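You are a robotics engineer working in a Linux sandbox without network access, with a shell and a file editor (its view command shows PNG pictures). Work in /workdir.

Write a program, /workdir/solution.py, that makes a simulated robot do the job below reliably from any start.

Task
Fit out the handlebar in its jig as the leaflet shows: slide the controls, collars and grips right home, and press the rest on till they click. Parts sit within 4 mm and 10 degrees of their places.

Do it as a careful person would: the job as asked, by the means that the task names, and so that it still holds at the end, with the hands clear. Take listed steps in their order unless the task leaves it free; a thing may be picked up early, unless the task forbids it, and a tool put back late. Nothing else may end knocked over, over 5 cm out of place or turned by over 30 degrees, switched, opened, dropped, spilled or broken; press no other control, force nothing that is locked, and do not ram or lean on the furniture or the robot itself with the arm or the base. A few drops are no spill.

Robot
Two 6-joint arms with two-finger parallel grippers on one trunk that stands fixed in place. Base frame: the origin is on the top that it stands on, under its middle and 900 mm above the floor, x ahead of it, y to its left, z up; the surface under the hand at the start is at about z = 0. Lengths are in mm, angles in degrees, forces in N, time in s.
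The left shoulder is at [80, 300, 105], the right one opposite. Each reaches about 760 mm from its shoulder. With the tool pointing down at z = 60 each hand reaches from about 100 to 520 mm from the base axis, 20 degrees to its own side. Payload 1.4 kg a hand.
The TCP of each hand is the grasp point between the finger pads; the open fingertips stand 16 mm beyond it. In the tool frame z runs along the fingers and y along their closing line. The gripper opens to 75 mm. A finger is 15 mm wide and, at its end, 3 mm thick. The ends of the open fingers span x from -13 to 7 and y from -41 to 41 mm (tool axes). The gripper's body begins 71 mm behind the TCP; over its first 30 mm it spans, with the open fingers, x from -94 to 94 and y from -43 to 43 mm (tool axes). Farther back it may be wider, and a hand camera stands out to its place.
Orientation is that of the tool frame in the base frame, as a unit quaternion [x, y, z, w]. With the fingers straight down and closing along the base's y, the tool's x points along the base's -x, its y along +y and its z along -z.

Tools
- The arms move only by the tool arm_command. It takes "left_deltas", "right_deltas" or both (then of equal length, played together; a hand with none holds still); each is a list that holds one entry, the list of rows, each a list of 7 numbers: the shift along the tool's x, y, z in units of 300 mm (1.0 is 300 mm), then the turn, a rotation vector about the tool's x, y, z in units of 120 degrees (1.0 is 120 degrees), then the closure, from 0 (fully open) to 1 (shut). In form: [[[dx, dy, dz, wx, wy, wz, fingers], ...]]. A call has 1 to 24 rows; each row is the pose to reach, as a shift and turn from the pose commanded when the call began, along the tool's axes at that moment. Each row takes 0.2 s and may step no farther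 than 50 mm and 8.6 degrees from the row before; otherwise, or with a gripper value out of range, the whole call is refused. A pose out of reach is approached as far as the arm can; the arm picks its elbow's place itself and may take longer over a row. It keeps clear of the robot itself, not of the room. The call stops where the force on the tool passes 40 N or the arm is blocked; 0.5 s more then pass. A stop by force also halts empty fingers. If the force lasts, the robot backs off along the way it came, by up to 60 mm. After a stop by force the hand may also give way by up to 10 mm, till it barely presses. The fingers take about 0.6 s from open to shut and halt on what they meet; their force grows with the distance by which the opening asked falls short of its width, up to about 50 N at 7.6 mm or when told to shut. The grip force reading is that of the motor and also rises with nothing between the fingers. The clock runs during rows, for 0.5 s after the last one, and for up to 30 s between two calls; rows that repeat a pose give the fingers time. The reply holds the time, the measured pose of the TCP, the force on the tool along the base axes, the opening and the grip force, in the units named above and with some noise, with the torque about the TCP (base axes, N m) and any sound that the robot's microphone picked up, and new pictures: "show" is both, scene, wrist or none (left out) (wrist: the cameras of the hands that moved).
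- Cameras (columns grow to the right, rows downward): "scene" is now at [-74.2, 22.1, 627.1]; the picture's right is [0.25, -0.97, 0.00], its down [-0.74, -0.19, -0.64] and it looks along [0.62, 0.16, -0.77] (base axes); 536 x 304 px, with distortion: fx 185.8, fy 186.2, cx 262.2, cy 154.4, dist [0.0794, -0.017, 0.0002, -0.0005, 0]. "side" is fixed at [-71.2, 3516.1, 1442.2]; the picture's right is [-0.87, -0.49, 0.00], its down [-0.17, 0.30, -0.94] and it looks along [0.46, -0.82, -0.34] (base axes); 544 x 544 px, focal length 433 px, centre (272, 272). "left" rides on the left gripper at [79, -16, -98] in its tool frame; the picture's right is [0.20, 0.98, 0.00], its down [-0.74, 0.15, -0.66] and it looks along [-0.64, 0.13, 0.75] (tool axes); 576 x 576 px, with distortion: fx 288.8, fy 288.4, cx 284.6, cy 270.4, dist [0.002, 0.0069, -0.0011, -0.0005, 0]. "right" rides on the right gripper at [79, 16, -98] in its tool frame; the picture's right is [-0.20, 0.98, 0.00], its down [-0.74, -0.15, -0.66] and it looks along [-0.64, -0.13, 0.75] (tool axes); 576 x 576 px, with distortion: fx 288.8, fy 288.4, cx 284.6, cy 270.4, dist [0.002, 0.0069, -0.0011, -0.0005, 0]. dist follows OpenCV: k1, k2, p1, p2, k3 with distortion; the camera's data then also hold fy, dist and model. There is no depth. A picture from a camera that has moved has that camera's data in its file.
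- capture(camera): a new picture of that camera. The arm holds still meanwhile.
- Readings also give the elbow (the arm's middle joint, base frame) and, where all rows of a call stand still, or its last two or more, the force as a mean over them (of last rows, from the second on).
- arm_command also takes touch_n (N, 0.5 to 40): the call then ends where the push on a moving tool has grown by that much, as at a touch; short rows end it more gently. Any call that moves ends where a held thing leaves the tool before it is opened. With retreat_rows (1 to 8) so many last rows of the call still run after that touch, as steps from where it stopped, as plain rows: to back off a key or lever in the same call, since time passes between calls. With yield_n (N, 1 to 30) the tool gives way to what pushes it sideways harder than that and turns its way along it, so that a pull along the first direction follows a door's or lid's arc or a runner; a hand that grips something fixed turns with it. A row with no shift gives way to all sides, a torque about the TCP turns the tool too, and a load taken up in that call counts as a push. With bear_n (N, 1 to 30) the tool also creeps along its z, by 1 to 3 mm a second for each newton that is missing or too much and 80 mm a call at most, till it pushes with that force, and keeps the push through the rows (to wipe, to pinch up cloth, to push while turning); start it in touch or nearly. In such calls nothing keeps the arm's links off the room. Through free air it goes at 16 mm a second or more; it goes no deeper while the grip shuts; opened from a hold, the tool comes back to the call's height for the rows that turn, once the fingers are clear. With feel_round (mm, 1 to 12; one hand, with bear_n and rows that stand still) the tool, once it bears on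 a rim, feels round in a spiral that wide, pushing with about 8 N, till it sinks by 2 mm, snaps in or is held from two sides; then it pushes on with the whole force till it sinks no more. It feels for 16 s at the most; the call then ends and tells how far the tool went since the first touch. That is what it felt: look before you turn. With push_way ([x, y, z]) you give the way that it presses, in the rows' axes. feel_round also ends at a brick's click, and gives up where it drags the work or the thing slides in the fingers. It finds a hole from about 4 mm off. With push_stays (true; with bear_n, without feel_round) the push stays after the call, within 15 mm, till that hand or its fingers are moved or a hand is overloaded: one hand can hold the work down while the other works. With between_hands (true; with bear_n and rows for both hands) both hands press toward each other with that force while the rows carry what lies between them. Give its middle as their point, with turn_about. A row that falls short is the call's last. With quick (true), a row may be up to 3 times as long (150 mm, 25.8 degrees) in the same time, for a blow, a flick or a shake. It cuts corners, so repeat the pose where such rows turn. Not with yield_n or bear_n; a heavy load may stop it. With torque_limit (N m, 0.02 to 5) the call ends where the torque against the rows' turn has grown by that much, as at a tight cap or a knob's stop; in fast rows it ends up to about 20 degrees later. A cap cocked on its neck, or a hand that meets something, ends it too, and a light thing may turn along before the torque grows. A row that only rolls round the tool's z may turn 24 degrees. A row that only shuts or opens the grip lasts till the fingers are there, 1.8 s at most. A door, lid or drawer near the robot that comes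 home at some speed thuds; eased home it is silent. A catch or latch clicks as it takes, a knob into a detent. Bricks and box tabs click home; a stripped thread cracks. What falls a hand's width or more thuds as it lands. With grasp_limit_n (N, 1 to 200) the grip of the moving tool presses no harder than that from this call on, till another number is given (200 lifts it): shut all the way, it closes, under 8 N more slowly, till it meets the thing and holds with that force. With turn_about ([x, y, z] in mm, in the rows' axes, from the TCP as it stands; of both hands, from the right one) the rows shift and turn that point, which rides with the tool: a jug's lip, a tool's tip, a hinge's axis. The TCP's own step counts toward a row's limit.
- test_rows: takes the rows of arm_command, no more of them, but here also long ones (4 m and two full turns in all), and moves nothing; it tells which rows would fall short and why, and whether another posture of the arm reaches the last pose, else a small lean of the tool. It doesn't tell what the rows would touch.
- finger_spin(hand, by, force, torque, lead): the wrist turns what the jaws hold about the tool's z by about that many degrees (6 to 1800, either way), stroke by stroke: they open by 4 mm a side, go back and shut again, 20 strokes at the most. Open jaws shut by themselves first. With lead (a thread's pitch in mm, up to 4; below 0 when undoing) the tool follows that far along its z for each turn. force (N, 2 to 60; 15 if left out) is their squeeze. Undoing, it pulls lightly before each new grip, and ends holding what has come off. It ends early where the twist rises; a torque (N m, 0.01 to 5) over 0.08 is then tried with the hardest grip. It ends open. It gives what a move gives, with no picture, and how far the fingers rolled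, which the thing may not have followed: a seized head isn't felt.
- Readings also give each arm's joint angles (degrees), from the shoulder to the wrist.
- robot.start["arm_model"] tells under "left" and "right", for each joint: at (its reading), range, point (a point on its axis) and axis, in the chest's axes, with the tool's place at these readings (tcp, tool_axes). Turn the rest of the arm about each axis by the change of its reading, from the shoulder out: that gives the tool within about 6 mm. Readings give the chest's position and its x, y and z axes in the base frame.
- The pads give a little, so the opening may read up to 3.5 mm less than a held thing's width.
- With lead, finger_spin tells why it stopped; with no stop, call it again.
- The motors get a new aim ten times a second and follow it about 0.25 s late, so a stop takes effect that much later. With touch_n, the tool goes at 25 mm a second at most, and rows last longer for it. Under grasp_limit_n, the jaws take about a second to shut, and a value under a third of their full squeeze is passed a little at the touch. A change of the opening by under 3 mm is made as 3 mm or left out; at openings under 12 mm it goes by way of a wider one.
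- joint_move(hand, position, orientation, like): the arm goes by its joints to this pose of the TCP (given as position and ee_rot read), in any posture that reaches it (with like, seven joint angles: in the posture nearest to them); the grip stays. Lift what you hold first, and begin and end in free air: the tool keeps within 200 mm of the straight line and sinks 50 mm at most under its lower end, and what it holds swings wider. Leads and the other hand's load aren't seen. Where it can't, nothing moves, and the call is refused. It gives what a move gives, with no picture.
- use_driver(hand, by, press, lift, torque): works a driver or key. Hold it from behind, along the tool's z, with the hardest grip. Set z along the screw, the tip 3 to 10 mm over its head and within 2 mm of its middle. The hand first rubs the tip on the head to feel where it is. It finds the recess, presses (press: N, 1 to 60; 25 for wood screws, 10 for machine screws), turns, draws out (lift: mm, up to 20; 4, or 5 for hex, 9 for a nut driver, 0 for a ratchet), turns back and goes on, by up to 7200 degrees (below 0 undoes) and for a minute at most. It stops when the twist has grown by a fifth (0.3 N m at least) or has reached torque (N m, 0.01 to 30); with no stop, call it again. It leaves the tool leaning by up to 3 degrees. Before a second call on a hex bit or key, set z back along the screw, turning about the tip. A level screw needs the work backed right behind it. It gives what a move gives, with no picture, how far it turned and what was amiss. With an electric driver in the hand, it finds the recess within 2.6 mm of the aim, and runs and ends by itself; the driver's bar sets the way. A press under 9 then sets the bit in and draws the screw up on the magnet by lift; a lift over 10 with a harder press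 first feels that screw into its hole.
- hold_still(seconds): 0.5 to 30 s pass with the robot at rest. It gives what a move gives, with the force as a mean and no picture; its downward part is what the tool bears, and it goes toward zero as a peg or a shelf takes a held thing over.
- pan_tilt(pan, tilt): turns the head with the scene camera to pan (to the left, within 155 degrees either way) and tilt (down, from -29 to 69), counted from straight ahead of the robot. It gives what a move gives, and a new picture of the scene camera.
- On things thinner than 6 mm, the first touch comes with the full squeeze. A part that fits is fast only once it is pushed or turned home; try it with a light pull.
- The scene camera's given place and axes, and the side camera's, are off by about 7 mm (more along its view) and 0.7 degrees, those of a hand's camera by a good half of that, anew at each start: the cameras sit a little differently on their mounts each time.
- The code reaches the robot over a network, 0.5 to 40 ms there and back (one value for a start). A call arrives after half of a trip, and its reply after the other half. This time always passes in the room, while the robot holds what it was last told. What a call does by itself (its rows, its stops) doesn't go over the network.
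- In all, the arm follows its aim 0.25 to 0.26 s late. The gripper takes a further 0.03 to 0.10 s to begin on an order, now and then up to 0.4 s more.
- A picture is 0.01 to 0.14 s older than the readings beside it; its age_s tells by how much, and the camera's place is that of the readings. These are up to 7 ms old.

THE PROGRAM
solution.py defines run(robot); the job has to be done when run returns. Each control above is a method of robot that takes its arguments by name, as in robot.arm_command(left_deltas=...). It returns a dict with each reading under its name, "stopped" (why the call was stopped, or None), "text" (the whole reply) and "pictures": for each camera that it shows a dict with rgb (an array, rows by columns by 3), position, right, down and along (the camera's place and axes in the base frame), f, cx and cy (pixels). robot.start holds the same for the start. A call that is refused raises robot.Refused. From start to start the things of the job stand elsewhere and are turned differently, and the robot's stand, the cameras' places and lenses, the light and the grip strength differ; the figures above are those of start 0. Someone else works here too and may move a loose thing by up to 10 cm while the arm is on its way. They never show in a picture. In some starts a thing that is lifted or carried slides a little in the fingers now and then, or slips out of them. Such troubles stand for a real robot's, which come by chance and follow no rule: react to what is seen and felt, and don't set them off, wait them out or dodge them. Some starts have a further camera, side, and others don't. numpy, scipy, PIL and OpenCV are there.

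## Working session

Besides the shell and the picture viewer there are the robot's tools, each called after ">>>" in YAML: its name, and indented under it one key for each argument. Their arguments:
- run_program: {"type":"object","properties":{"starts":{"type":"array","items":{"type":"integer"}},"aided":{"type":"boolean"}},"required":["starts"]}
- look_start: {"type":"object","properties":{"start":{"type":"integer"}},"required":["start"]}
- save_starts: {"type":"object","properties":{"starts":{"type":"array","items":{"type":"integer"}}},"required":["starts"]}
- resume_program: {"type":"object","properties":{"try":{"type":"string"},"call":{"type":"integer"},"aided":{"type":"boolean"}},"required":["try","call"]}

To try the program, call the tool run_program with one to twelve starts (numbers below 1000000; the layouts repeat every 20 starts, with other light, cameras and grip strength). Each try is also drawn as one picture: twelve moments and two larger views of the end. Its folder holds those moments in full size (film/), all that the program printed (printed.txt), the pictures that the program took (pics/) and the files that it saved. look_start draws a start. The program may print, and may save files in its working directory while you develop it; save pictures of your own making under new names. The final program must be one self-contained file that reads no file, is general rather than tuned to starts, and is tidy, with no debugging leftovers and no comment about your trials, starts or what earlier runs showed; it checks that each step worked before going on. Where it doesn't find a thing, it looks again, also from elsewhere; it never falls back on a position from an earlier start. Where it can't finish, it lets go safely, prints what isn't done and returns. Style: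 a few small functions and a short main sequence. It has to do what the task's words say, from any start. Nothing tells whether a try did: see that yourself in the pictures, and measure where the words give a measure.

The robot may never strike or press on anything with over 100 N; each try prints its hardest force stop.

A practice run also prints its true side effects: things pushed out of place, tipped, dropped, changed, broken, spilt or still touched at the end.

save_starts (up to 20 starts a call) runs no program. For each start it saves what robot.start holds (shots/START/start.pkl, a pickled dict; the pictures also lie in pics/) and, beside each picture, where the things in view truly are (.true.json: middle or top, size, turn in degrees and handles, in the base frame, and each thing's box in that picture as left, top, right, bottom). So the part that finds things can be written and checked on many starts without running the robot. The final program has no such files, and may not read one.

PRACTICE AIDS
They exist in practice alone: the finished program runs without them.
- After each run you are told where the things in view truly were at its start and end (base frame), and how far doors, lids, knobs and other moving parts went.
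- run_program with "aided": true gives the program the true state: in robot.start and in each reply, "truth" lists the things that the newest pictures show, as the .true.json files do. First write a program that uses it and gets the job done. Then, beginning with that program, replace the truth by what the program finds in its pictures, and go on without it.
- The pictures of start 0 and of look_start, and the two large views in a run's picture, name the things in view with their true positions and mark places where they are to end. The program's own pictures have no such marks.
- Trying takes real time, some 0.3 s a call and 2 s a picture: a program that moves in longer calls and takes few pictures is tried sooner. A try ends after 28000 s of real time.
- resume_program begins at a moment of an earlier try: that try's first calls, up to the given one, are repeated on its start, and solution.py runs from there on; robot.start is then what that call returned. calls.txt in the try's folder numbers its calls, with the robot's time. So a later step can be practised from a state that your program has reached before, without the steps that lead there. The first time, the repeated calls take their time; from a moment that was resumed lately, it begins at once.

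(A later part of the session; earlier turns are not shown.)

>>> run_program:
  starts: [1024,1025,1026,1027,1028,1029,1030,1031,1032,1033,1034,1035]

```text
start 1024: the program ran to its end; ended at 1444 s after 659 calls; force stops 0; side effects: none; picture: runs/045_start1024/film.png
truly, at the start (base frame, mm): brass bell middle [374.0, 212.0, 42.0], turned -90.0 degrees; hand brake lever middle [309.0, 340.0, 33.0], turned -90.0 degrees; light switch middle [381.0, 102.0, 35.0], turned -90.0 degrees; thumb throttle middle [310.0, -200.0, 33.0], turned -90.0 degrees; grip collar middle [240.0, 308.0, 28.0], turned 162.0 degrees; ribbed grip middle [382.0, 358.0, 28.0], turned 180.0 degrees; ribbed grip middle [382.0, -254.0, 28.0], turned -180.0 degrees; bar end cap middle [240.0, 356.0, 28.0], turned 174.0 degrees; speed display middle [378.0, 158.0, 19.0], turned -90.0 degrees; display cover middle [308.0, -276.0, 21.0], turned -90.0 degrees; power key middle [360.0, -174.0, 20.0], turned -90.0 degrees; front lamp middle [379.0, 267.0, 32.0], turned -90.0 degrees; turn signal middle [336.0, -142.0, 24.0], turned -90.0 degrees; turn signal middle [388.0, -142.0, 24.0], turned -90.0 degrees; crimp press sliding table middle [540.0, -360.0, 38.0], slid to 120.0 (shut 0.0, open 120.0); wheel hub bearing middle [320.0, -470.0, 41.0], slid to 0.0 (shut 0.0, open 7.0)
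truly, at the end (base frame, mm): brass bell middle [247.0, 135.0, 98.0], turned -91.0 degrees; hand brake lever middle [268.0, 202.0, 87.0], turned -89.0 degrees; grip collar middle [251.0, 168.0, 93.0], turned 0.0 degrees; ribbed grip middle [252.0, 223.0, 93.0], turned -1.0 degrees; ribbed grip middle [248.0, -82.0, 93.0], turned -1.0 degrees; bar end cap middle [247.0, -139.0, 94.0], turned -179.0 degrees; speed display middle [256.0, 70.0, 113.0], turned -91.0 degrees; display cover middle [256.0, 70.0, 115.0], turned -91.0 degrees; front lamp middle [318.0, 69.0, 110.0], turned -91.0 degrees; turn signal middle [318.0, 111.0, 102.0], turned -91.0 degrees; wheel hub bearing middle [320.0, -470.0, 41.0], slid to 0.0 (shut 0.0, open 7.0); wheel hub middle [320.0, -470.0, 19.0], turned 0.0 degrees; wheel hub bearing middle [260.0, -560.0, 41.0], slid to 0.0 (shut 0.0, open 7.0); wheel hub middle [260.0, -560.0, 19.0], turned 0.0 degrees; bare handlebar middle [265.0, 70.0, 68.0], turned -91.0 degrees; green t-shirt middle [63.0, -604.0, 34.0], its own corners (two of the hem, then the upper outer ends) [[71.0, -684.0, 2.0], [59.0, -612.0, 1.0], [161.0, -555.0, 1.0], [-13.0, -658.0, 1.0]], the middle of its top edge [87.0, -517.0, 8.0], 20% lying open
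truly, parts that move: crimp press sliding table slides from 0 (shut) to 120 (open) mm: 120 at the start, 120 to 120 on the way, 120 at the end; wheel hub bearing slides from 0 (shut) to 7 (open) mm: 0 at the start, 0 to 0 on the way, 0 at the end; pack charger mode dial turns from 0 (shut) to 120 (open) degrees: 0 at the start, 0 to 0 on the way, 0 at the end; programmer pin clamp turns from 0 (shut) to 100 (open) degrees: 100 at the start, 100 to 100 on the way, 100 at the end; service bench left top drawer slides from 0 (shut) to 368 (open) mm: 0 at the start, 0 to 0 on the way, 0 at the end; pack charger start button slides from 0 (shut) to 3 (open) mm: -0 at the start, -0 to -0 on the way, -0 at the end; programmer start button slides from 0 (shut) to 3 (open) mm: -0 at the start, -0 to -0 on the way, -0 at the end; programmer speed limit dial turns from 0 (shut) to 120 (open) degrees: 0 at the start, 0 to 0 on the way, 0 at the end
Setback: the cover does not go on.
All parts are fitted.

start 1025: the program ran to its end; ended at 1500 s after 676 calls; force stops 0; side effects: none; picture: runs/045_start1025/film.png
truly, at the start (base frame, mm): brass bell middle [374.0, 212.0, 42.0], turned -90.0 degrees; hand brake lever middle [309.0, 340.0, 33.0], turned -90.0 degrees; light switch middle [381.0, 102.0, 35.0], turned -90.0 degrees; thumb throttle middle [310.0, -200.0, 33.0], turned -90.0 degrees; grip collar middle [240.0, 308.0, 28.0], turned 162.0 degrees; ribbed grip middle [382.0, 358.0, 28.0], turned 180.0 degrees; grip collar middle [240.0, -204.0, 28.0], turned -5.0 degrees; ribbed grip middle [382.0, -254.0, 28.0], turned -180.0 degrees; bar end cap middle [240.0, 356.0, 28.0], turned 174.0 degrees; bar end cap middle [240.0, -252.0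, 28.0], turned 174.0 degrees; speed display middle [378.0, 158.0, 19.0], turned -90.0 degrees; display cover middle [308.0, -276.0, 21.0], turned -90.0 degrees; power key middle [360.0, -174.0, 20.0], turned -90.0 degrees; front lamp middle [379.0, 267.0, 32.0], turned -90.0 degrees; turn signal middle [336.0, -142.0, 24.0], turned -90.0 degrees; turn signal middle [388.0, -142.0, 24.0], turned -90.0 degrees
truly, at the end (base frame, mm): brass bell middle [247.0, 135.0, 98.0], turned -91.0 degrees; hand brake lever middle [268.0, 202.0, 87.0], turned -89.0 degrees; light switch middle [244.0, 5.0, 90.0], turned -91.0 degrees; thumb throttle middle [239.0, -13.0, 89.0], turned -91.0 degrees; grip collar middle [251.0, 168.0, 93.0], turned -1.0 degrees; ribbed grip middle [252.0, 223.0, 93.0], turned -1.0 degrees; grip collar middle [249.0, -27.0, 93.0], turned -1.0 degrees; ribbed grip middle [248.0, -82.0, 93.0], turned -1.0 degrees; bar end cap middle [253.0, 280.0, 94.0], turned 177.0 degrees; bar end cap middle [247.0, -139.0, 94.0], turned -2.0 degrees; speed display middle [256.0, 70.0, 113.0], turned -91.0 degrees; display cover middle [256.0, 70.0, 115.0], turned -91.0 degrees; power key middle [210.0, 71.0, 114.0], turned -91.0 degrees; front lamp middle [317.0, 69.0, 110.0], turned -91.0 degrees; turn signal middle [318.0, 111.0, 102.0], turned -90.0 degrees; turn signal middle [316.0, 27.0, 103.0], turned -89.0 degrees
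Not fitted: lamp

start 1026: the program ran to its end; ended at 1406 s after 637 calls; force stops 0; side effects: none; picture: runs/045_start1026/film.png
truly, at the start (base frame, mm): brass bell middle [374.0, 212.0, 42.0], turned -90.0 degrees; hand brake lever middle [309.0, 340.0, 33.0], turned -90.0 degrees; light switch middle [381.0, 102.0, 35.0], turned -90.0 degrees; thumb throttle middle [310.0, -200.0, 33.0], turned -90.0 degrees; grip collar middle [240.0, 308.0, 28.0], turned 162.0 degrees; ribbed grip middle [382.0, 358.0, 28.0], turned 180.0 degrees; ribbed grip middle [382.0, -254.0, 28.0], turned -180.0 degrees; bar end cap middle [240.0, 356.0, 28.0], turned 174.0 degrees; speed display middle [378.0, 158.0, 19.0], turned -90.0 degrees; display cover middle [308.0, -276.0, 21.0], turned -90.0 degrees; power key middle [360.0, -174.0, 20.0], turned -90.0 degrees; front lamp middle [379.0, 267.0, 32.0], turned -90.0 degrees; turn signal middle [336.0, -142.0, 24.0], turned -90.0 degrees; turn signal middle [388.0, -142.0, 24.0], turned -90.0 degrees; crimp press sliding table middle [540.0, -360.0, 38.0], slid to 120.0 (shut 0.0, open 120.0); wheel hub middle [320.0, -470.0, 19.0], turned 0.0 degrees
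truly, at the end (base frame, mm): brass bell middle [247.0, 135.0, 98.0], turned -91.0 degrees; hand brake lever middle [268.0, 201.0, 87.0], turned -89.0 degrees; grip collar middle [251.0, 168.0, 93.0], turned -1.0 degrees; ribbed grip middle [252.0, 223.0, 93.0], turned -1.0 degrees; ribbed grip middle [248.0, -82.0, 93.0], turned -1.0 degrees; bar end cap middle [247.0, -139.0, 94.0], turned -1.0 degrees; speed display middle [256.0, 70.0, 113.0], turned -91.0 degrees; display cover middle [256.0, 70.0, 115.0], turned -91.0 degrees; front lamp middle [317.0, 69.0, 110.0], turned -91.0 degrees; turn signal middle [318.0, 111.0, 102.0], turned -90.0 degrees; wheel hub bearing middle [320.0, -470.0, 41.0], slid to 0.0 (shut 0.0, open 7.0); wheel hub middle [320.0, -470.0, 19.0], turned 0.0 degrees; wheel hub middle [260.0, -560.0, 19.0], turned 0.0 degrees; bare handlebar middle [265.0, 70.0, 68.0], turned -91.0 degrees; crimp press sliding table middle [540.0, -360.0, 38.0], slid to 120.0 (shut 0.0, open 120.0); green t-shirt middle [63.0, -604.0, 34.0], its own corners (two of the hem, then the upper outer ends) [[71.0, -684.0, 2.0], [59.0, -612.0, 1.0], [161.0, -555.0, 1.0], [-13.0, -658.0, 1.0]], the middle of its top edge [87.0, -517.0, 8.0], 20% lying open
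truly, parts that move: crimp press sliding table slides from 0 (shut) to 120 (open) mm: 120 at the start, 120 to 120 on the way, 120 at the end; wheel hub bearing slides from 0 (shut) to 7 (open) mm: 0 at the start, 0 to 0 on the way, 0 at the end; pack charger mode dial turns from 0 (shut) to 120 (open) degrees: 0 at the start, 0 to 0 on the way, 0 at the end; programmer pin clamp turns from 0 (shut) to 100 (open) degrees: 100 at the start, 100 to 100 on the way, 100 at the end; service bench left top drawer slides from 0 (shut) to 368 (open) mm: 0 at the start, 0 to 0 on the way, 0 at the end; programmer start button slides from 0 (shut) to 3 (open) mm: -0 at the start, -0 to -0 on the way, -0 at the end; pack charger start button slides from 0 (shut) to 3 (open) mm: -0 at the start, -0 to -0 on the way, -0 at the end; crimp press ram slides from 0 (shut) to 36 (open) mm: -0 at the start, -0 to -0 on the way, -0 at the end
Setback: the hand was stopped.
Setback: the left signal is not where it was.
All parts are fitted.

start 1027: the program ran to its end; ended at 1316 s after 604 calls; force stops 0; side effects: none; picture: runs/045_start1027/film.png
truly, at the start (base frame, mm): brass bell middle [374.0, 212.0, 42.0], turned -90.0 degrees; hand brake lever middle [309.0, 340.0, 33.0], turned -90.0 degrees; light switch middle [381.0, 102.0, 35.0], turned -90.0 degrees; thumb throttle middle [310.0, -200.0, 33.0], turned -90.0 degrees; grip collar middle [240.0, 308.0, 28.0], turned 162.0 degrees; ribbed grip middle [382.0, 358.0, 28.0], turned 180.0 degrees; grip collar middle [240.0, -204.0, 28.0], turned -5.0 degrees; ribbed grip middle [382.0, -254.0, 28.0], turned -180.0 degrees; bar end cap middle [240.0, 356.0, 28.0], turned 174.0 degrees;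 bar end cap middle [240.0, -252.0, 28.0], turned 174.0 degrees; speed display middle [378.0, 158.0, 19.0], turned -90.0 degrees; display cover middle [308.0, -276.0, 21.0], turned -90.0 degrees; power key middle [360.0, -174.0, 20.0], turned -90.0 degrees; front lamp middle [379.0, 267.0, 32.0], turned -90.0 degrees; turn signal middle [336.0, -142.0, 24.0], turned -90.0 degrees; turn signal middle [388.0, -142.0, 24.0], turned -90.0 degrees
truly, at the end (base frame, mm): brass bell middle [247.0, 135.0, 98.0], turned -90.0 degrees; hand brake lever middle [267.0, 202.0, 87.0], turned -89.0 degrees; light switch middle [245.0, 5.0, 90.0], turned -91.0 degrees; thumb throttle middle [239.0, -13.0, 89.0], turned -91.0 degrees; grip collar middle [251.0, 168.0, 93.0], turned 0.0 degrees; ribbed grip middle [251.0, 223.0, 93.0], turned 0.0 degrees; grip collar middle [249.0, -27.0, 93.0], turned -1.0 degrees; ribbed grip middle [249.0, -82.0, 93.0], turned -1.0 degrees; bar end cap middle [252.0, 280.0, 94.0], turned 178.0 degrees; bar end cap middle [248.0, -139.0, 94.0], turned -3.0 degrees; speed display middle [256.0, 70.0, 113.0], turned -91.0 degrees; display cover middle [256.0, 70.0, 115.0], turned -91.0 degrees; power key middle [210.0, 71.0, 114.0], turned -91.0 degrees; front lamp middle [318.0, 70.0, 110.0], turned -91.0 degrees; turn signal middle [317.0, 112.0, 102.0], turned -90.0 degrees; turn signal middle [317.0, 28.0, 102.0], turned -91.0 degrees
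truly, parts that move: wheel hub bearing slides from 0 (shut) to 7 (open) mm: 0 at the start, 0 to 0 on the way, 0 at the end; crimp press sliding table slides from 0 (shut) to 120 (open) mm: 120 at the start, 120 to 120 on the way, 120 at the end
Setback: the key does not click.
All parts are fitted.

start 1028: the program ran to its end; ended at 1501 s after 681 calls; force stops 0; side effects: none; picture: runs/045_start1028/film.png
truly, at the start (base frame, mm): brass bell middle [374.0, 212.0, 42.0], turned -90.0 degrees; hand brake lever middle [309.0, 340.0, 33.0], turned -90.0 degrees; light switch middle [381.0, 102.0, 35.0], turned -90.0 degrees; thumb throttle middle [310.0, -200.0, 33.0], turned -90.0 degrees; grip collar middle [240.0, 308.0, 28.0], turned 162.0 degrees; ribbed grip middle [382.0, 358.0, 28.0], turned 180.0 degrees; ribbed grip middle [382.0, -254.0, 28.0], turned -180.0 degrees; bar end cap middle [240.0, 356.0, 28.0], turned 174.0 degrees; speed display middle [378.0, 158.0, 19.0], turned -90.0 degrees; display cover middle [308.0, -276.0, 21.0], turned -90.0 degrees; power key middle [360.0, -174.0, 20.0], turned -90.0 degrees; front lamp middle [379.0, 267.0, 32.0], turned -90.0 degrees; turn signal middle [336.0, -142.0, 24.0], turned -90.0 degrees; turn signal middle [388.0, -142.0, 24.0], turned -90.0 degrees; crimp press sliding table middle [540.0, -360.0, 38.0], slid to 120.0 (shut 0.0, open 120.0); wheel hub bearing middle [320.0, -470.0, 41.0], slid to 0.0 (shut 0.0, open 7.0)
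truly, at the end (base frame, mm): brass bell middle [247.0, 135.0, 98.0], turned -91.0 degrees; hand brake lever middle [268.0, 201.0, 87.0], turned -89.0 degrees; grip collar middle [251.0, 168.0, 93.0], turned 6.0 degrees; ribbed grip middle [252.0, 223.0, 93.0], turned -1.0 degrees; ribbed grip middle [248.0, -82.0, 93.0], turned -1.0 degrees; bar end cap middle [247.0, -139.0, 94.0], turned -1.0 degrees; speed display middle [256.0, 70.0, 113.0], turned -91.0 degrees; display cover middle [256.0, 70.0, 115.0], turned -91.0 degrees; power key middle [210.0, 71.0, 114.0], turned -91.0 degrees; front lamp middle [318.0, 69.0, 110.0], turned -91.0 degrees; turn signal middle [318.0, 111.0, 102.0], turned -91.0 degrees; wheel hub bearing middle [320.0, -470.0, 41.0], slid to 0.0 (shut 0.0, open 7.0); wheel hub middle [320.0, -470.0, 19.0], turned 0.0 degrees; wheel hub bearing middle [260.0, -560.0, 41.0], slid to 0.0 (shut 0.0, open 7.0); wheel hub middle [260.0, -560.0, 19.0], turned 0.0 degrees; bare handlebar middle [265.0, 70.0, 68.0], turned -91.0 degrees
truly, parts that move: crimp press sliding table slides from 0 (shut) to 120 (open) mm: 120 at the start, 120 to 120 on the way, 120 at the end; wheel hub bearing slides from 0 (shut) to 7 (open) mm: 0 at the start, 0 to 0 on the way, 0 at the end; pack charger mode dial turns from 0 (shut) to 120 (open) degrees: 0 at the start, 0 to 0 on the way, 0 at the end; programmer pin clamp turns from 0 (shut) to 100 (open) degrees: 100 at the start, 100 to 100 on the way, 100 at the end; service bench left top drawer slides from 0 (shut) to 368 (open) mm: 0 at the start, 0 to 0 on the way, 0 at the end; pack charger start button slides from 0 (shut) to 3 (open) mm: -0 at the start, -0 to -0 on the way, -0 at the end; programmer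 start button slides from 0 (shut) to 3 (open) mm: -0 at the start, -0 to -0 on the way, -0 at the end; programmer speed limit dial turns from 0 (shut) to 120 (open) degrees: 0 at the start, 0 to 0 on the way, 0 at the end
Setback: the left signal is not where it was.
All parts are fitted.

start 1029: the program ran to its end; ended at 1308 s after 609 calls; force stops 0; side effects: none; picture: runs/045_start1029/film.png
truly, at the start (base frame, mm): brass bell middle [374.0, 212.0, 42.0], turned -90.0 degrees; hand brake lever middle [309.0, 340.0, 33.0], turned -90.0 degrees; light switch middle [381.0, 102.0, 35.0], turned -90.0 degrees; thumb throttle middle [310.0, -200.0, 33.0], turned -90.0 degrees; grip collar middle [240.0, 308.0, 28.0], turned 162.0 degrees; ribbed grip middle [382.0, 358.0, 28.0], turned 180.0 degrees; ribbed grip middle [382.0, -254.0, 28.0], turned -180.0 degrees; bar end cap middle [240.0, 356.0, 28.0], turned 174.0 degrees; speed display middle [378.0, 158.0, 19.0], turned -90.0 degrees; display cover middle [308.0, -276.0, 21.0], turned -90.0 degrees; power key middle [360.0, -174.0, 20.0], turned -90.0 degrees; front lamp middle [379.0, 267.0, 32.0], turned -90.0 degrees; turn signal middle [336.0, -142.0, 24.0], turned -90.0 degrees; turn signal middle [388.0, -142.0, 24.0], turned -90.0 degrees; crimp press sliding table middle [540.0, -360.0, 38.0], slid to 120.0 (shut 0.0, open 120.0); wheel hub bearing middle [320.0, -470.0, 41.0], slid to 0.0 (shut 0.0, open 7.0)
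truly, at the end (base frame, mm): brass bell middle [247.0, 135.0, 98.0], turned -91.0 degrees; hand brake lever middle [268.0, 202.0, 87.0], turned -89.0 degrees; grip collar middle [251.0, 168.0, 93.0], turned 0.0 degrees; ribbed grip middle [252.0, 223.0, 93.0], turned 0.0 degrees; ribbed grip middle [248.0, -82.0, 93.0], turned -1.0 degrees; bar end cap middle [247.0, -139.0, 94.0], turned -2.0 degrees; speed display middle [256.0, 70.0, 113.0], turned -91.0 degrees; display cover middle [256.0, 70.0, 115.0], turned -91.0 degrees; power key middle [210.0, 71.0, 114.0], turned -91.0 degrees; front lamp middle [318.0, 69.0, 110.0], turned -91.0 degrees; turn signal middle [318.0, 111.0, 102.0], turned -91.0 degrees; wheel hub bearing middle [320.0, -470.0, 41.0], slid to 0.0 (shut 0.0, open 7.0); wheel hub middle [320.0, -470.0, 19.0], turned 0.0 degrees; wheel hub bearing middle [260.0, -560.0, 41.0], slid to 0.0 (shut 0.0, open 7.0); wheel hub middle [260.0, -560.0, 19.0], turned 0.0 degrees; bare handlebar middle [265.0, 70.0, 68.0], turned -91.0 degrees
truly, parts that move: crimp press sliding table slides from 0 (shut) to 120 (open) mm: 120 at the start, 120 to 120 on the way, 120 at the end; wheel hub bearing slides from 0 (shut) to 7 (open) mm: 0 at the start, 0 to 0 on the way, 0 at the end; pack charger mode dial turns from 0 (shut) to 120 (open) degrees: 0 at the start, 0 to 0 on the way, 0 at the end; programmer pin clamp turns from 0 (shut) to 100 (open) degrees: 100 at the start, 100 to 100 on the way, 100 at the end; service bench left top drawer slides from 0 (shut) to 368 (open) mm: 0 at the start, 0 to 0 on the way, 0 at the end; programmer start button slides from 0 (shut) to 3 (open) mm: -0 at the start, -0 to -0 on the way, -0 at the end; pack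 charger start button slides from 0 (shut) to 3 (open) mm: -0 at the start, -0 to -0 on the way, -0 at the end
All parts are fitted.

start 1030: the program ran to its end; ended at 1354 s after 614 calls; force stops 0; side effects: none; picture: runs/045_start1030/film.png
truly, at the start (base frame, mm): brass bell middle [374.0, 212.0, 42.0], turned -90.0 degrees; hand brake lever middle [309.0, 340.0, 33.0], turned -90.0 degrees; light switch middle [381.0, 102.0, 35.0], turned -90.0 degrees; thumb throttle middle [310.0, -200.0, 33.0], turned -90.0 degrees; grip collar middle [240.0, 308.0, 28.0], turned 162.0 degrees; ribbed grip middle [382.0, 358.0, 28.0], turned 180.0 degrees; grip collar middle [240.0, -204.0, 28.0], turned -5.0 degrees; ribbed grip middle [382.0, -254.0, 28.0], turned -180.0 degrees; bar end cap middle [240.0, 356.0, 28.0], turned 174.0 degrees; bar end cap middle [240.0, -252.0, 28.0], turned 174.0 degrees; speed display middle [378.0, 158.0, 19.0], turned -90.0 degrees; display cover middle [308.0, -276.0, 21.0], turned -90.0 degrees; power key middle [360.0, -174.0, 20.0], turned -90.0 degrees; front lamp middle [379.0, 267.0, 32.0], turned -90.0 degrees; turn signal middle [336.0, -142.0, 24.0], turned -90.0 degrees; turn signal middle [388.0, -142.0, 24.0], turned -90.0 degrees
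truly, at the end (base frame, mm): brass bell middle [247.0, 135.0, 98.0], turned -91.0 degrees; hand brake lever middle [268.0, 201.0, 87.0], turned -89.0 degrees; light switch middle [244.0, 4.0, 90.0], turned -91.0 degrees; thumb throttle middle [239.0, -14.0, 89.0], turned -91.0 degrees; grip collar middle [251.0, 168.0, 93.0], turned 0.0 degrees; ribbed grip middle [252.0, 223.0, 93.0], turned 0.0 degrees; grip collar middle [249.0, -28.0, 93.0], turned -1.0 degrees; ribbed grip middle [248.0, -83.0, 93.0], turned -1.0 degrees; bar end cap middle [253.0, 279.0, 94.0], turned 178.0 degrees; bar end cap middle [248.0, -139.0, 94.0], turned -1.0 degrees; speed display middle [256.0, 70.0, 113.0], turned -91.0 degrees; display cover middle [256.0, 70.0, 115.0], turned -90.0 degrees; power key middle [210.0, 70.0, 114.0], turned -91.0 degrees; front lamp middle [318.0, 69.0, 110.0], turned -92.0 degrees; turn signal middle [318.0, 111.0, 102.0], turned -91.0 degrees; turn signal middle [317.0, 27.0, 102.0], turned -91.0 degrees
truly, parts that move: wheel hub bearing slides from 0 (shut) to 7 (open) mm: 0 at the start, 0 to 0 on the way, 0 at the end
All parts are fitted.

start 1031: the program ran to its end; ended at 1350 s after 615 calls; force stops 0; side effects: none; picture: runs/045_start1031/film.png
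truly, at the start (base frame, mm): brass bell middle [374.0, 212.0, 42.0], turned -90.0 degrees; hand brake lever middle [309.0, 340.0, 33.0], turned -90.0 degrees; light switch middle [381.0, 102.0, 35.0], turned -90.0 degrees; thumb throttle middle [310.0, -200.0, 33.0], turned -90.0 degrees; grip collar middle [240.0, 308.0, 28.0], turned 162.0 degrees; ribbed grip middle [382.0, 358.0, 28.0], turned 180.0 degrees; grip collar middle [240.0, -204.0, 28.0], turned -5.0 degrees; ribbed grip middle [382.0, -254.0, 28.0], turned -180.0 degrees; bar end cap middle [240.0, 356.0, 28.0], turned 174.0 degrees; bar end cap middle [240.0, -252.0, 28.0], turned 174.0 degrees; speed display middle [378.0, 158.0, 19.0], turned -90.0 degrees; display cover middle [308.0, -276.0, 21.0], turned -90.0 degrees; power key middle [360.0, -174.0, 20.0], turned -90.0 degrees; front lamp middle [379.0, 267.0, 32.0], turned -90.0 degrees; turn signal middle [336.0, -142.0, 24.0], turned -90.0 degrees; turn signal middle [388.0, -142.0, 24.0], turned -90.0 degrees
truly, at the end (base frame, mm): brass bell middle [247.0, 135.0, 98.0], turned -91.0 degrees; hand brake lever middle [268.0, 202.0, 87.0], turned -89.0 degrees; light switch middle [244.0, 5.0, 90.0], turned -91.0 degrees; thumb throttle middle [239.0, -13.0, 89.0], turned -91.0 degrees; grip collar middle [251.0, 168.0, 93.0], turned -3.0 degrees; ribbed grip middle [252.0, 223.0, 93.0], turned -1.0 degrees; grip collar middle [249.0, -27.0, 93.0], turned -1.0 degrees; ribbed grip middle [248.0, -82.0, 93.0], turned -1.0 degrees; bar end cap middle [253.0, 280.0, 94.0], turned 178.0 degrees; bar end cap middle [247.0, -139.0, 94.0], turned -1.0 degrees; speed display middle [256.0, 70.0, 113.0], turned -91.0 degrees; display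 cover middle [256.0, 70.0, 115.0], turned -91.0 degrees; power key middle [210.0, 71.0, 114.0], turned -90.0 degrees; front lamp middle [317.0, 70.0, 110.0], turned -91.0 degrees; turn signal middle [317.0, 111.0, 102.0], turned -91.0 degrees; turn signal middle [316.0, 27.0, 102.0], turned -93.0 degrees
truly, parts that move: wheel hub bearing slides from 0 (shut) to 7 (open) mm: 0 at the start, 0 to 0 on the way, 0 at the end; crimp press sliding table slides from 0 (shut) to 120 (open) mm: 120 at the start, 120 to 120 on the way, 120 at the end
All parts are fitted.

start 1032: the program ran to its end; ended at 1286 s after 604 calls; force stops 0; side effects: none; picture: runs/045_start1032/film.png
truly, at the start (base frame, mm): brass bell middle [374.0, 212.0, 42.0], turned -90.0 degrees; hand brake lever middle [309.0, 340.0, 33.0], turned -90.0 degrees; light switch middle [381.0, 102.0, 35.0], turned -90.0 degrees; thumb throttle middle [310.0, -200.0, 33.0], turned -90.0 degrees; grip collar middle [240.0, 308.0, 28.0], turned 162.0 degrees; ribbed grip middle [382.0, 358.0, 28.0], turned 180.0 degrees; grip collar middle [240.0, -204.0, 28.0], turned -5.0 degrees; ribbed grip middle [382.0, -254.0, 28.0], turned -180.0 degrees; bar end cap middle [240.0, 356.0, 28.0], turned 174.0 degrees; bar end cap middle [240.0, -252.0, 28.0], turned 174.0 degrees; speed display middle [378.0, 158.0, 19.0], turned -90.0 degrees; display cover middle [308.0, -276.0, 21.0], turned -90.0 degrees; power key middle [360.0, -174.0, 20.0], turned -90.0 degrees; front lamp middle [379.0, 267.0, 32.0], turned -90.0 degrees; turn signal middle [336.0, -142.0, 24.0], turned -90.0 degrees; turn signal middle [388.0, -142.0, 24.0], turned -90.0 degrees
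truly, at the end (base frame, mm): brass bell middle [247.0, 135.0, 98.0], turned -90.0 degrees; hand brake lever middle [268.0, 202.0, 87.0], turned -89.0 degrees; light switch middle [245.0, 5.0, 90.0], turned -91.0 degrees; thumb throttle middle [239.0, -13.0, 89.0], turned -91.0 degrees; grip collar middle [251.0, 168.0, 93.0], turned -1.0 degrees; ribbed grip middle [252.0, 223.0, 93.0], turned 0.0 degrees; grip collar middle [249.0, -27.0, 93.0], turned -1.0 degrees; ribbed grip middle [248.0, -83.0, 93.0], turned -1.0 degrees; bar end cap middle [253.0, 280.0, 94.0], turned 2.0 degrees; bar end cap middle [248.0, -139.0, 94.0], turned 180.0 degrees; speed display middle [256.0, 70.0, 113.0], turned -91.0 degrees; display cover middle [256.0, 70.0, 115.0], turned -91.0 degrees; power key middle [210.0, 71.0, 114.0], turned -91.0 degrees; front lamp middle [318.0, 69.0, 110.0], turned -91.0 degrees; turn signal middle [318.0, 111.0, 102.0], turned -91.0 degrees; turn signal middle [317.0, 27.0, 102.0], turned -91.0 degrees
truly, parts that move: wheel hub bearing slides from 0 (shut) to 7 (open) mm: 0 at the start, 0 to 0 on the way, 0 at the end; crimp press sliding table slides from 0 (shut) to 120 (open) mm: 120 at the start, 120 to 120 on the way, 120 at the end
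All parts are fitted.

start 1033: the program ran to its end; ended at 1395 s after 629 calls; force stops 0; side effects: none; picture: runs/045_start1033/film.png
truly, at the start (base frame, mm): brass bell middle [374.0, 212.0, 42.0], turned -90.0 degrees; hand brake lever middle [309.0, 340.0, 33.0], turned -90.0 degrees; light switch middle [381.0, 102.0, 35.0], turned -90.0 degrees; thumb throttle middle [310.0, -200.0, 33.0], turned -90.0 degrees; grip collar middle [240.0, 308.0, 28.0], turned 162.0 degrees; ribbed grip middle [382.0, 358.0, 28.0], turned 180.0 degrees; grip collar middle [240.0, -204.0, 28.0], turned -5.0 degrees; ribbed grip middle [382.0, -254.0, 28.0], turned -180.0 degrees; bar end cap middle [240.0, 356.0, 28.0], turned 174.0 degrees; bar end cap middle [240.0, -252.0, 28.0], turned 174.0 degrees; speed display middle [378.0, 158.0, 19.0], turned -90.0 degrees; display cover middle [308.0, -276.0, 21.0], turned -90.0 degrees; power key middle [360.0, -174.0, 20.0], turned -90.0 degrees; front lamp middle [379.0, 267.0, 32.0], turned -90.0 degrees; turn signal middle [336.0, -142.0, 24.0], turned -90.0 degrees; turn signal middle [388.0, -142.0, 24.0], turned -90.0 degrees
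truly, at the end (base frame, mm): brass bell middle [247.0, 135.0, 98.0], turned -91.0 degrees; hand brake lever middle [268.0, 202.0, 87.0], turned -89.0 degrees; light switch middle [245.0, 5.0, 90.0], turned -91.0 degrees; thumb throttle middle [239.0, -13.0, 89.0], turned -91.0 degrees; grip collar middle [251.0, 168.0, 93.0], turned 179.0 degrees; ribbed grip middle [252.0, 223.0, 93.0], turned -1.0 degrees; grip collar middle [249.0, -27.0, 93.0], turned -1.0 degrees; ribbed grip middle [248.0, -82.0, 93.0], turned -1.0 degrees; bar end cap middle [253.0, 280.0, 94.0], turned 178.0 degrees; bar end cap middle [247.0, -139.0, 94.0], turned -1.0 degrees; speed display middle [256.0, 70.0, 113.0], turned -91.0 degrees; display cover middle [256.0, 70.0, 115.0], turned -91.0 degrees; power key middle [210.0, 71.0, 114.0], turned -91.0 degrees; front lamp middle [318.0, 69.0, 110.0], turned -90.0 degrees; turn signal middle [317.0, 27.0, 102.0], turned -90.0 degrees; turn signal middle [318.0, 111.0, 102.0], turned -91.0 degrees
All parts are fitted.

start 1034: the program ran to its end; ended at 1328 s after 619 calls; force stops 0; side effects: none; picture: runs/045_start1034/film.png
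truly, at the start (base frame, mm): brass bell middle [374.0, 212.0, 42.0], turned -90.0 degrees; hand brake lever middle [309.0, 340.0, 33.0], turned -90.0 degrees; light switch middle [381.0, 102.0, 35.0], turned -90.0 degrees; thumb throttle middle [310.0, -200.0, 33.0], turned -90.0 degrees; grip collar middle [240.0, 308.0, 28.0], turned 162.0 degrees; ribbed grip middle [382.0, 358.0, 28.0], turned 180.0 degrees; ribbed grip middle [382.0, -254.0, 28.0], turned -180.0 degrees; bar end cap middle [240.0, 356.0, 28.0], turned 174.0 degrees; speed display middle [378.0, 158.0, 19.0], turned -90.0 degrees; display cover middle [308.0, -276.0, 21.0], turned -90.0 degrees; power key middle [360.0, -174.0, 20.0], turned -90.0 degrees; front lamp middle [379.0, 267.0, 32.0], turned -90.0 degrees; turn signal middle [336.0, -142.0, 24.0], turned -90.0 degrees; turn signal middle [388.0, -142.0, 24.0], turned -90.0 degrees; crimp press sliding table middle [540.0, -360.0, 38.0], slid to 120.0 (shut 0.0, open 120.0); wheel hub middle [320.0, -470.0, 19.0], turned 0.0 degrees
truly, at the end (base frame, mm): brass bell middle [247.0, 135.0, 98.0], turned -91.0 degrees; hand brake lever middle [268.0, 201.0, 87.0], turned -89.0 degrees; grip collar middle [251.0, 168.0, 93.0], turned -2.0 degrees; ribbed grip middle [252.0, 223.0, 93.0], turned -1.0 degrees; ribbed grip middle [248.0, -82.0, 93.0], turned -1.0 degrees; bar end cap middle [247.0, -139.0, 94.0], turned -3.0 degrees; speed display middle [256.0, 70.0, 113.0], turned -91.0 degrees; display cover middle [256.0, 70.0, 115.0], turned -91.0 degrees; front lamp middle [318.0, 69.0, 110.0], turned -91.0 degrees; turn signal middle [318.0, 111.0, 102.0], turned -91.0 degrees; wheel hub bearing middle [320.0, -470.0,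 41.0], slid to 0.0 (shut 0.0, open 7.0); wheel hub middle [320.0, -470.0, 19.0], turned 0.0 degrees; wheel hub middle [260.0, -560.0, 19.0], turned 0.0 degrees; bare handlebar middle [265.0, 70.0, 68.0], turned -91.0 degrees; handlebar kit board middle [304.0, 52.0, 31.0], turned -90.0 degrees; green t-shirt middle [63.0, -604.0, 34.0], its own corners (two of the hem, then the upper outer ends) [[71.0, -684.0, 2.0], [59.0, -612.0, 1.0], [161.0, -555.0, 1.0], [-13.0, -658.0, 1.0]], the middle of its top edge [87.0, -517.0, 8.0], 20% lying open
truly, parts that move: crimp press sliding table slides from 0 (shut) to 120 (open) mm: 120 at the start, 120 to 120 on the way, 120 at the end; wheel hub bearing slides from 0 (shut) to 7 (open) mm: 0 at the start, 0 to 0 on the way, 0 at the end; pack charger mode dial turns from 0 (shut) to 120 (open) degrees: 0 at the start, 0 to 0 on the way, 0 at the end; programmer pin clamp turns from 0 (shut) to 100 (open) degrees: 100 at the start, 100 to 100 on the way, 100 at the end; service bench left top drawer slides from 0 (shut) to 368 (open) mm: 0 at the start, 0 to 0 on the way, 0 at the end; programmer start button slides from 0 (shut) to 3 (open) mm: -0 at the start, -0 to -0 on the way, -0 at the end; pack charger start button slides from 0 (shut) to 3 (open) mm: -0 at the start, -0 to -0 on the way, -0 at the end
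All parts are fitted.

start 1035: the program ran to its end; ended at 1289 s after 599 calls; force stops 0; side effects: none; picture: runs/045_start1035/film.png
truly, at the start (base frame, mm): brass bell middle [374.0, 212.0, 42.0], turned -90.0 degrees; hand brake lever middle [309.0, 340.0, 33.0], turned -90.0 degrees; light switch middle [381.0, 102.0, 35.0], turned -90.0 degrees; thumb throttle middle [310.0, -200.0, 33.0], turned -90.0 degrees; grip collar middle [240.0, 308.0, 28.0], turned 162.0 degrees; ribbed grip middle [382.0, 358.0, 28.0], turned 180.0 degrees; grip collar middle [240.0, -204.0, 28.0], turned -5.0 degrees; ribbed grip middle [382.0, -254.0, 28.0], turned -180.0 degrees; bar end cap middle [240.0, 356.0, 28.0], turned 174.0 degrees; bar end cap middle [240.0, -252.0, 28.0], turned 174.0 degrees; speed display middle [378.0, 158.0, 19.0], turned -90.0 degrees; display cover middle [308.0, -276.0, 21.0], turned -90.0 degrees; power key middle [360.0, -174.0, 20.0], turned -90.0 degrees; front lamp middle [379.0, 267.0, 32.0], turned -90.0 degrees; turn signal middle [336.0, -142.0, 24.0], turned -90.0 degrees; turn signal middle [388.0, -142.0, 24.0], turned -90.0 degrees
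truly, at the end (base frame, mm): brass bell middle [247.0, 135.0, 98.0], turned -91.0 degrees; hand brake lever middle [268.0, 202.0, 87.0], turned -89.0 degrees; light switch middle [245.0, 5.0, 90.0], turned -91.0 degrees; thumb throttle middle [239.0, -13.0, 89.0], turned -91.0 degrees; grip collar middle [252.0, 168.0, 93.0], turned 2.0 degrees; ribbed grip middle [252.0, 223.0, 93.0], turned -1.0 degrees; grip collar middle [249.0, -27.0, 93.0], turned -1.0 degrees; ribbed grip middle [248.0, -82.0, 93.0], turned -1.0 degrees; bar end cap middle [253.0, 280.0, 94.0], turned 179.0 degrees; bar end cap middle [247.0, -139.0, 94.0], turned -3.0 degrees; speed display middle [256.0, 70.0, 113.0], turned -91.0 degrees; display cover middle [256.0, 70.0, 115.0], turned -91.0 degrees; power key middle [210.0, 71.0, 114.0], turned -90.0 degrees; front lamp middle [318.0, 69.0, 110.0], turned -91.0 degrees; turn signal middle [318.0, 111.0, 102.0], turned -91.0 degrees; turn signal middle [317.0, 27.0, 102.0], turned -90.0 degrees
truly, parts that move: wheel hub bearing slides from 0 (shut) to 7 (open) mm: 0 at the start, 0 to 0 on the way, 0 at the end
All parts are fitted.
```

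```bash
cd /workdir; cmp solution.py dev/solution_v15_clean.py && echo same; cat dev/idx.py dev/mo.py; ls runs/045_start1025; wc -l runs/045_start1025/calls.txt; tail -5 runs/045_start1025/calls.txt | cut -c1-250
```

```text
same
# idx.py run lo hi : picture file numbers with the calls (1-s looks) they belong to, by order
import sys,glob,os
d='/workdir/runs/'+sys.argv[1]; F=sorted(glob.glob(d+'/pics/*.png'),key=lambda f:int(os.path.basename(f).split('_')[0]))[4:]
print(' '.join(os.path.basename(f).replace('_left.png','L').replace('_right.png','R') for f in F[int(sys.argv[2]):int(sys.argv[3]) or None]))
# mo.py out scale cols run:call ... : plain montage of the program's pictures (turned upright)
import sys,glob,cv2,numpy as np
out,sc,cols=sys.argv[1],float(sys.argv[2]),int(sys.argv[3]); T=[]
for a in sys.argv[4:]:
    r,c=a.split(':'); f=glob.glob(f'/workdir/runs/{r}/pics/{int(c):03d}_*.png')[0]
    im=cv2.resize(cv2.imread(f)[::-1,::-1],None,fx=sc,fy=sc,interpolation=cv2.INTER_AREA); cv2.putText(im,r[-4:]+':'+c,(2,14),0,0.5,(0,255,255)); T.append(im)
while len(T)%cols: T.append(T[0]*0)
cv2.imwrite(out,np.vstack([np.hstack(T[i:i+cols]) for i in range(0,len(T),cols)]))
calls.txt
film
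film.png
pics
printed.txt
solution.py
676 runs/045_start1025/calls.txt
672 1492.7 s arm_command
673 1493.5 s joint_move
674 1495.8 s arm_command
675 1496.8 s arm_command
676 1500.5 s arm_command
```

```bash
cd /workdir && python dev/idx.py 045_start1025 -70 0; awk 'NR>=480{printf "%s:%s%s ", $1, $2, ($4=="joint_move"?"J":"")}' runs/045_start1025/calls.txt; echo; ls runs/045_start1025/pics | tail -4; cat runs/045_start1025/pics/$(ls runs/045_start1025/pics | grep json | tail -1) | head -c 600
```

```text
494R 496R 499R 501R 503R 505R 510R 521R 524L 526L 529L 531L 534L 536L 538L 540L 543L 548L 558L 561R 563R 565R 569R 571R 574R 576R 578R 580R 582R 589R 591R 594R 596R 598R 610R 614L 617L 619L 622L 625L 627L 629L 631L 633L 638L 649L 651L 653L 656L 659L 661L 663L 665L 667L 669L 675L 686L 688L 691L 693L 696L 698L 700L 702L 708L 718L 720L 722L 724L 734L
480:1031.7 481:1034.0 482:1035.0 483:1039.9 484:1040.8 485:1043.3 486:1044.2 487:1048.4 488:1049.4 489:1053.5 490:1054.5 491:1056.9 492:1061.4 493:1066.6 494:1070.7 495:1071.7 496:1073.5 497:1074.8 498:1076.2 499:1077.7 500:1078.9 501:1079.6J 502:1081.0 503:1081.7J 504:1084.1 505:1085.0 506:1090.1 507:1094.2 508:1095.1 509:1099.5 510:1100.5 511:1105.1 512:1106.1 513:1110.5 514:1115.9 515:1116.8 516:1121.2 517:1122.2 518:1123.6 519:1126.0 520:1126.9 521:1130.6 522:1131.5 523:1133.5 524:1134.5 525:1139.0 526:1140.0 527:1144.3 528:1145.3 529:1146.8 530:1151.6 531:1156.9 532:1157.9 533:1163.2 534:1164.4 535:1165.3 536:1168.4 537:1169.3 538:1173.5 539:1174.5 540:1178.7 541:1179.7 542:1184.0 543:1185.0 544:1187.8 545:1193.2 546:1193.9 547:1198.3 548:1203.6 549:1204.8 550:1205.9 551:1206.7J 552:1207.8 553:1208.6J 554:1211.3 555:1212.3 556:1218.9 557:1226.5 558:1229.4 559:1230.4 560:1235.4 561:1236.3 562:1240.8 563:1241.7 564:1246.2 565:1251.1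 566:1252.0 567:1253.5 568:1256.0 569:1257.0 570:1263.2 571:1264.2 572:1266.4 573:1267.3 574:1271.7 575:1272.6 576:1277.0 577:1278.0 578:1280.6 579:1285.5 580:1290.3 581:1295.0 582:1296.0 583:1298.4 584:1300.0 585:1301.5 586:1303.1 587:1304.2 588:1305.0J 589:1306.3 590:1307.1J 591:1309.7 592:1310.6 593:1316.7 594:1317.7 595:1322.2 596:1323.2 597:1327.7 598:1330.1 599:1331.0 600:1332.6 601:1334.6 602:1335.5 603:1337.2 604:1338.1 605:1340.2 606:1341.2 607:1345.9 608:1346.8 609:1351.5 610:1352.4 611:1356.8 612:1357.8 613:1359.6 614:1364.5 615:1369.3 616:1373.7 617:1374.6 618:1376.4 619:1377.8 620:1379.1 621:1380.5 622:1382.0 623:1383.2 624:1383.9J 625:1385.3 626:1386.0J 627:1388.4 628:1389.3 629:1399.7 630:1400.7 631:1405.4 632:1410.3 633:1411.3 634:1415.7 635:1416.7 636:1418.3 637:1420.5 638:1421.5 639:1423.2 640:1424.1 641:1426.2 642:1427.2 643:1431.4 644:1432.4 645:1434.7 646:1439.4 647:1443.6 648:1448.2 649:1449.1 650:1451.0 651:1452.4 652:1453.7 653:1455.3 654:1456.4 655:1457.2J 656:1458.5 657:1459.3J 658:1461.6 659:1462.6 660:1465.7 661:1466.6 662:1468.2 663:1469.1 664:1472.0 665:1472.9 666:1474.7 667:1478.2 668:1483.7 669:1486.5 670:1490.6 671:1491.4J 672:1492.7 673:1493.5J 674:1495.8 675:1496.8 676:1500.5 
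724_left.json
724_left.png
734_left.json
734_left.png
{"position": [251.3, 294.9, 167.5], "right": [0.9311, 0.2009, -0.3044], "down": [0.3395, -0.1726, 0.9246], "along": [0.1333, -0.9643, -0.229], "f": 288.8, "cx": 284.6, "cy": 270.4, "fy": 288.4, "dist": [0.002, 0.0069, -0.0011, -0.0005, 0], "model": "radial", "age_s": 0.033}
```

View /workdir/runs/045_start1025/film.png

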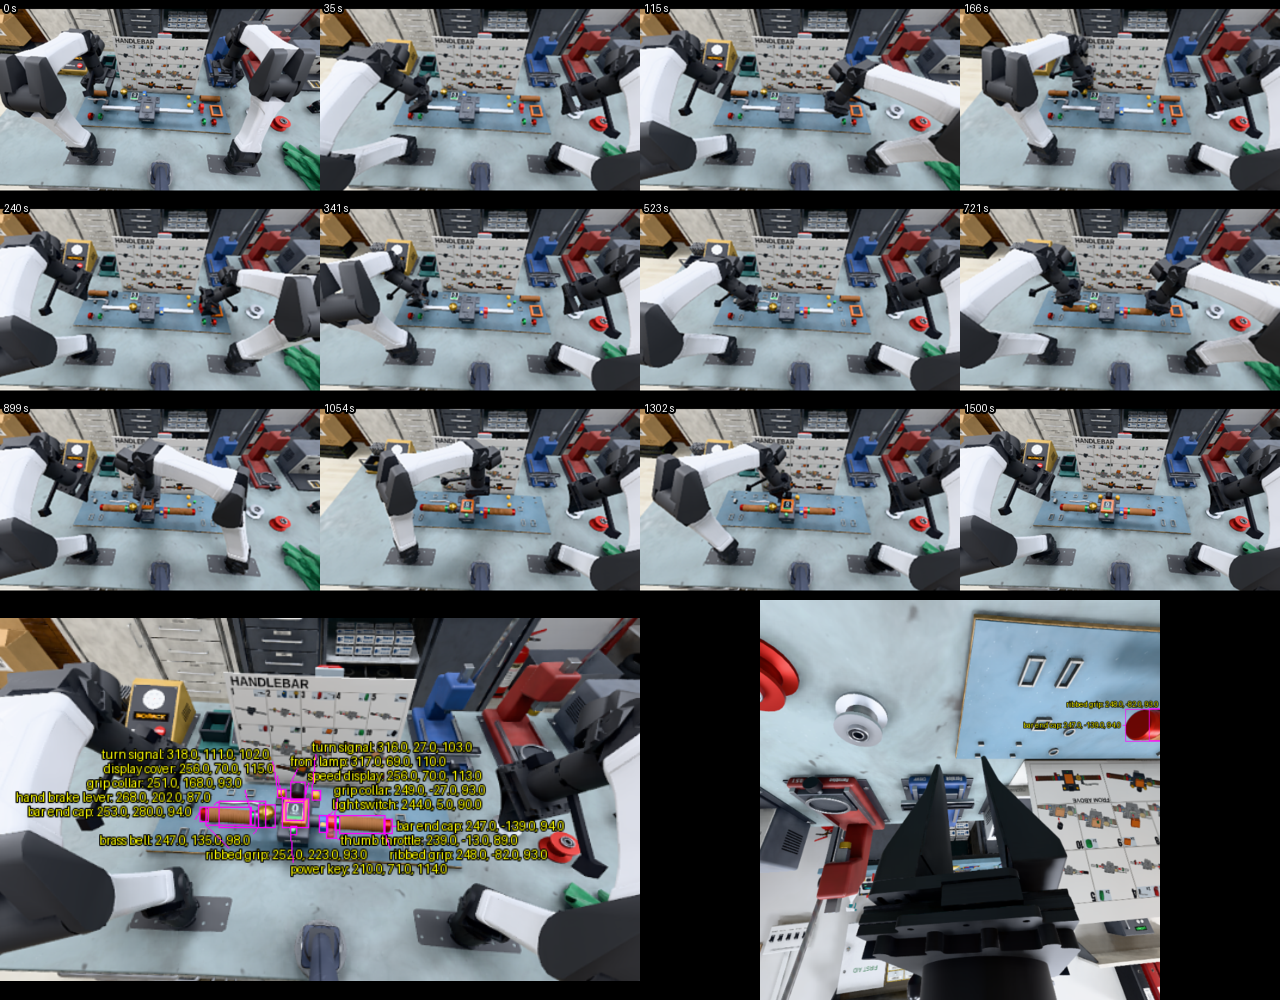

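```bash
cd /workdir && r=045_start1025; python dev/mo.py /tmp/m.png 0.42 6 $(for n in 505 521 524 543 548 558 561 569 578 589 598 610 614 622 638 649 651 659 669 675 686 688 696 702 708 718 720 734; do echo $r:$n; done)
```

```text
(no output)
```

View /tmp/m.png

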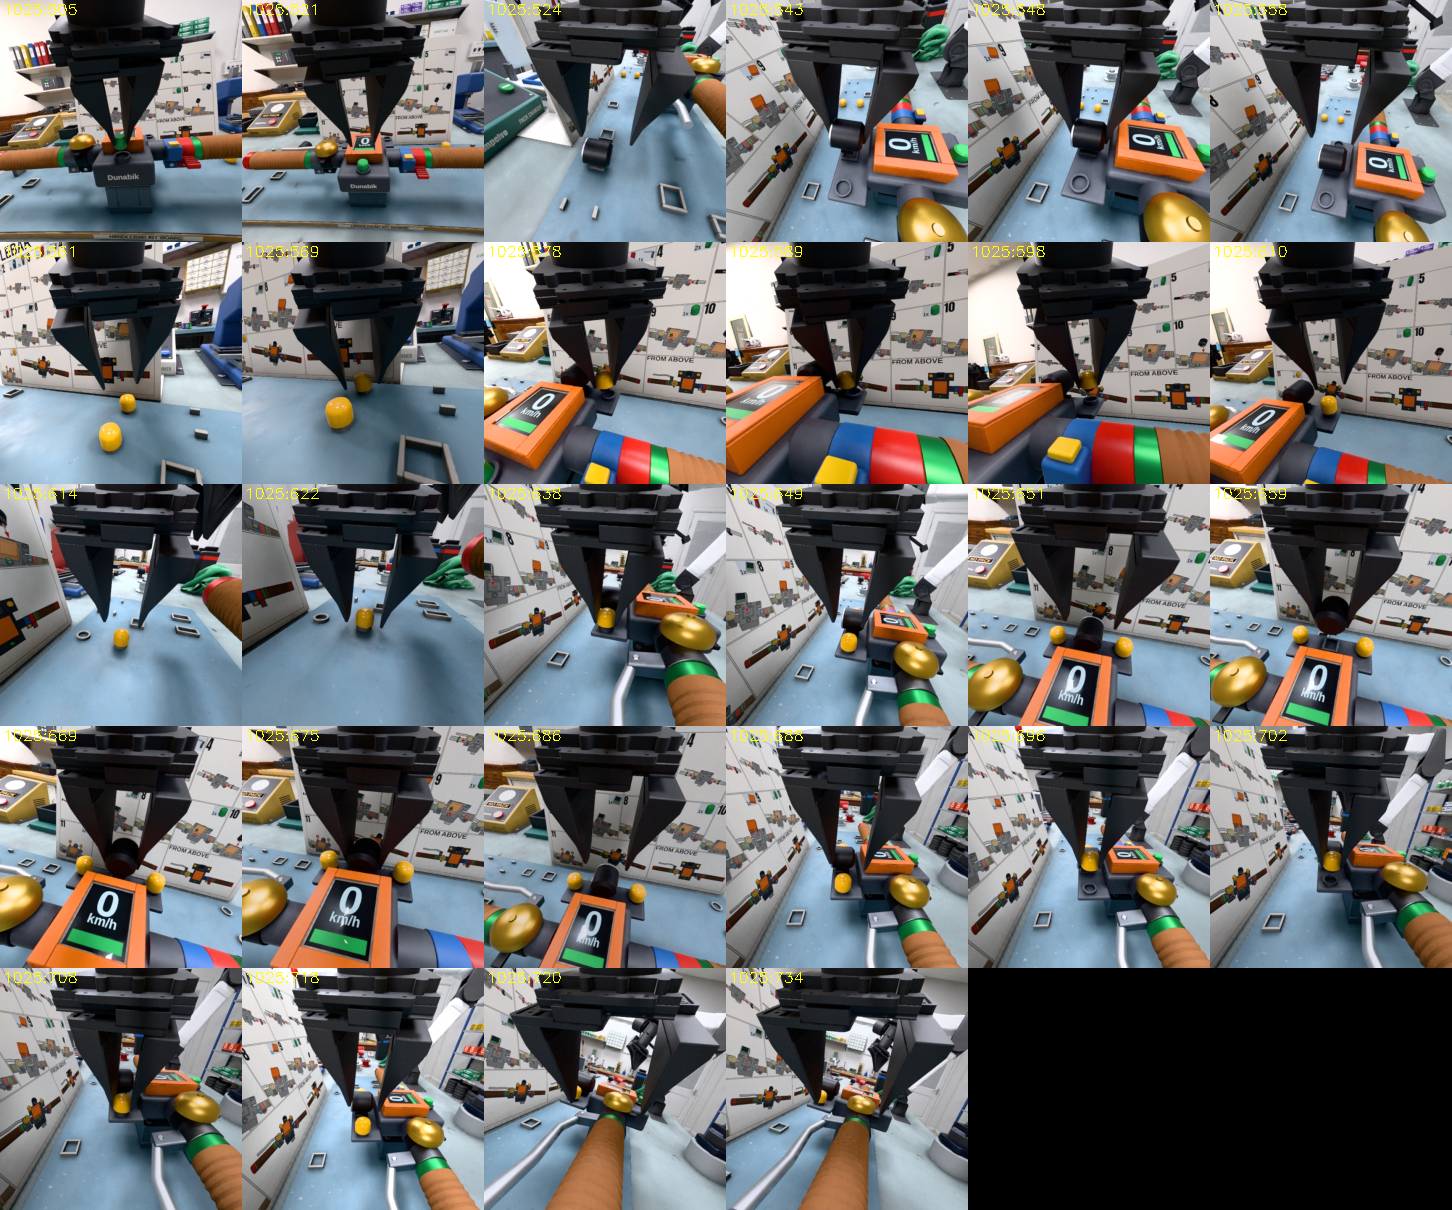

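```bash
cd /workdir; ls -d runs/0[23]*_start* runs/04*_start* | wc -l; for f in $(grep -l "heard.*pop" runs/0[234]*/log.txt); do r=$(basename $(dirname $f)); grep -E "PLAN|>> (insert|press|let_go|pick|back_up|recover|straighten|thread|slide)|heard" $f | awk -v r=$r '/PLAN/{p=$3" "$4} />>/{s=$3} /pop/{t=$0; sub(/.*heard: /,"",t); sub(/ F .*/,"",t); print r, $1, p, s, t}'; done | cut -c1-110 | tail -50; echo; echo snaps in insert; for f in runs/03[0-7]*/log.txt runs/04[34]*/log.txt; do r=$(basename $(dirname $f)); grep -E "PLAN|>> (insert|press|let_go|pick|back_up|recover|straighten|thread|slide)|heard" $f | awk -v r=$r '/PLAN/{p=$3" "$4} />>/{s=$3} /snap/{if(s!="press")print p, s}'; done | sort | uniq -c
```

```text
167
020_start50 [466] key right press pop
020_start50 [482] key right press pop
020_start64 [523] right signal insert pop
022_start77 [588] key right insert pop
022_start82 [453] key right press pop
022_start82 [469] key right press pop
022_start83 [369] left end recover pop

snaps in insert
```

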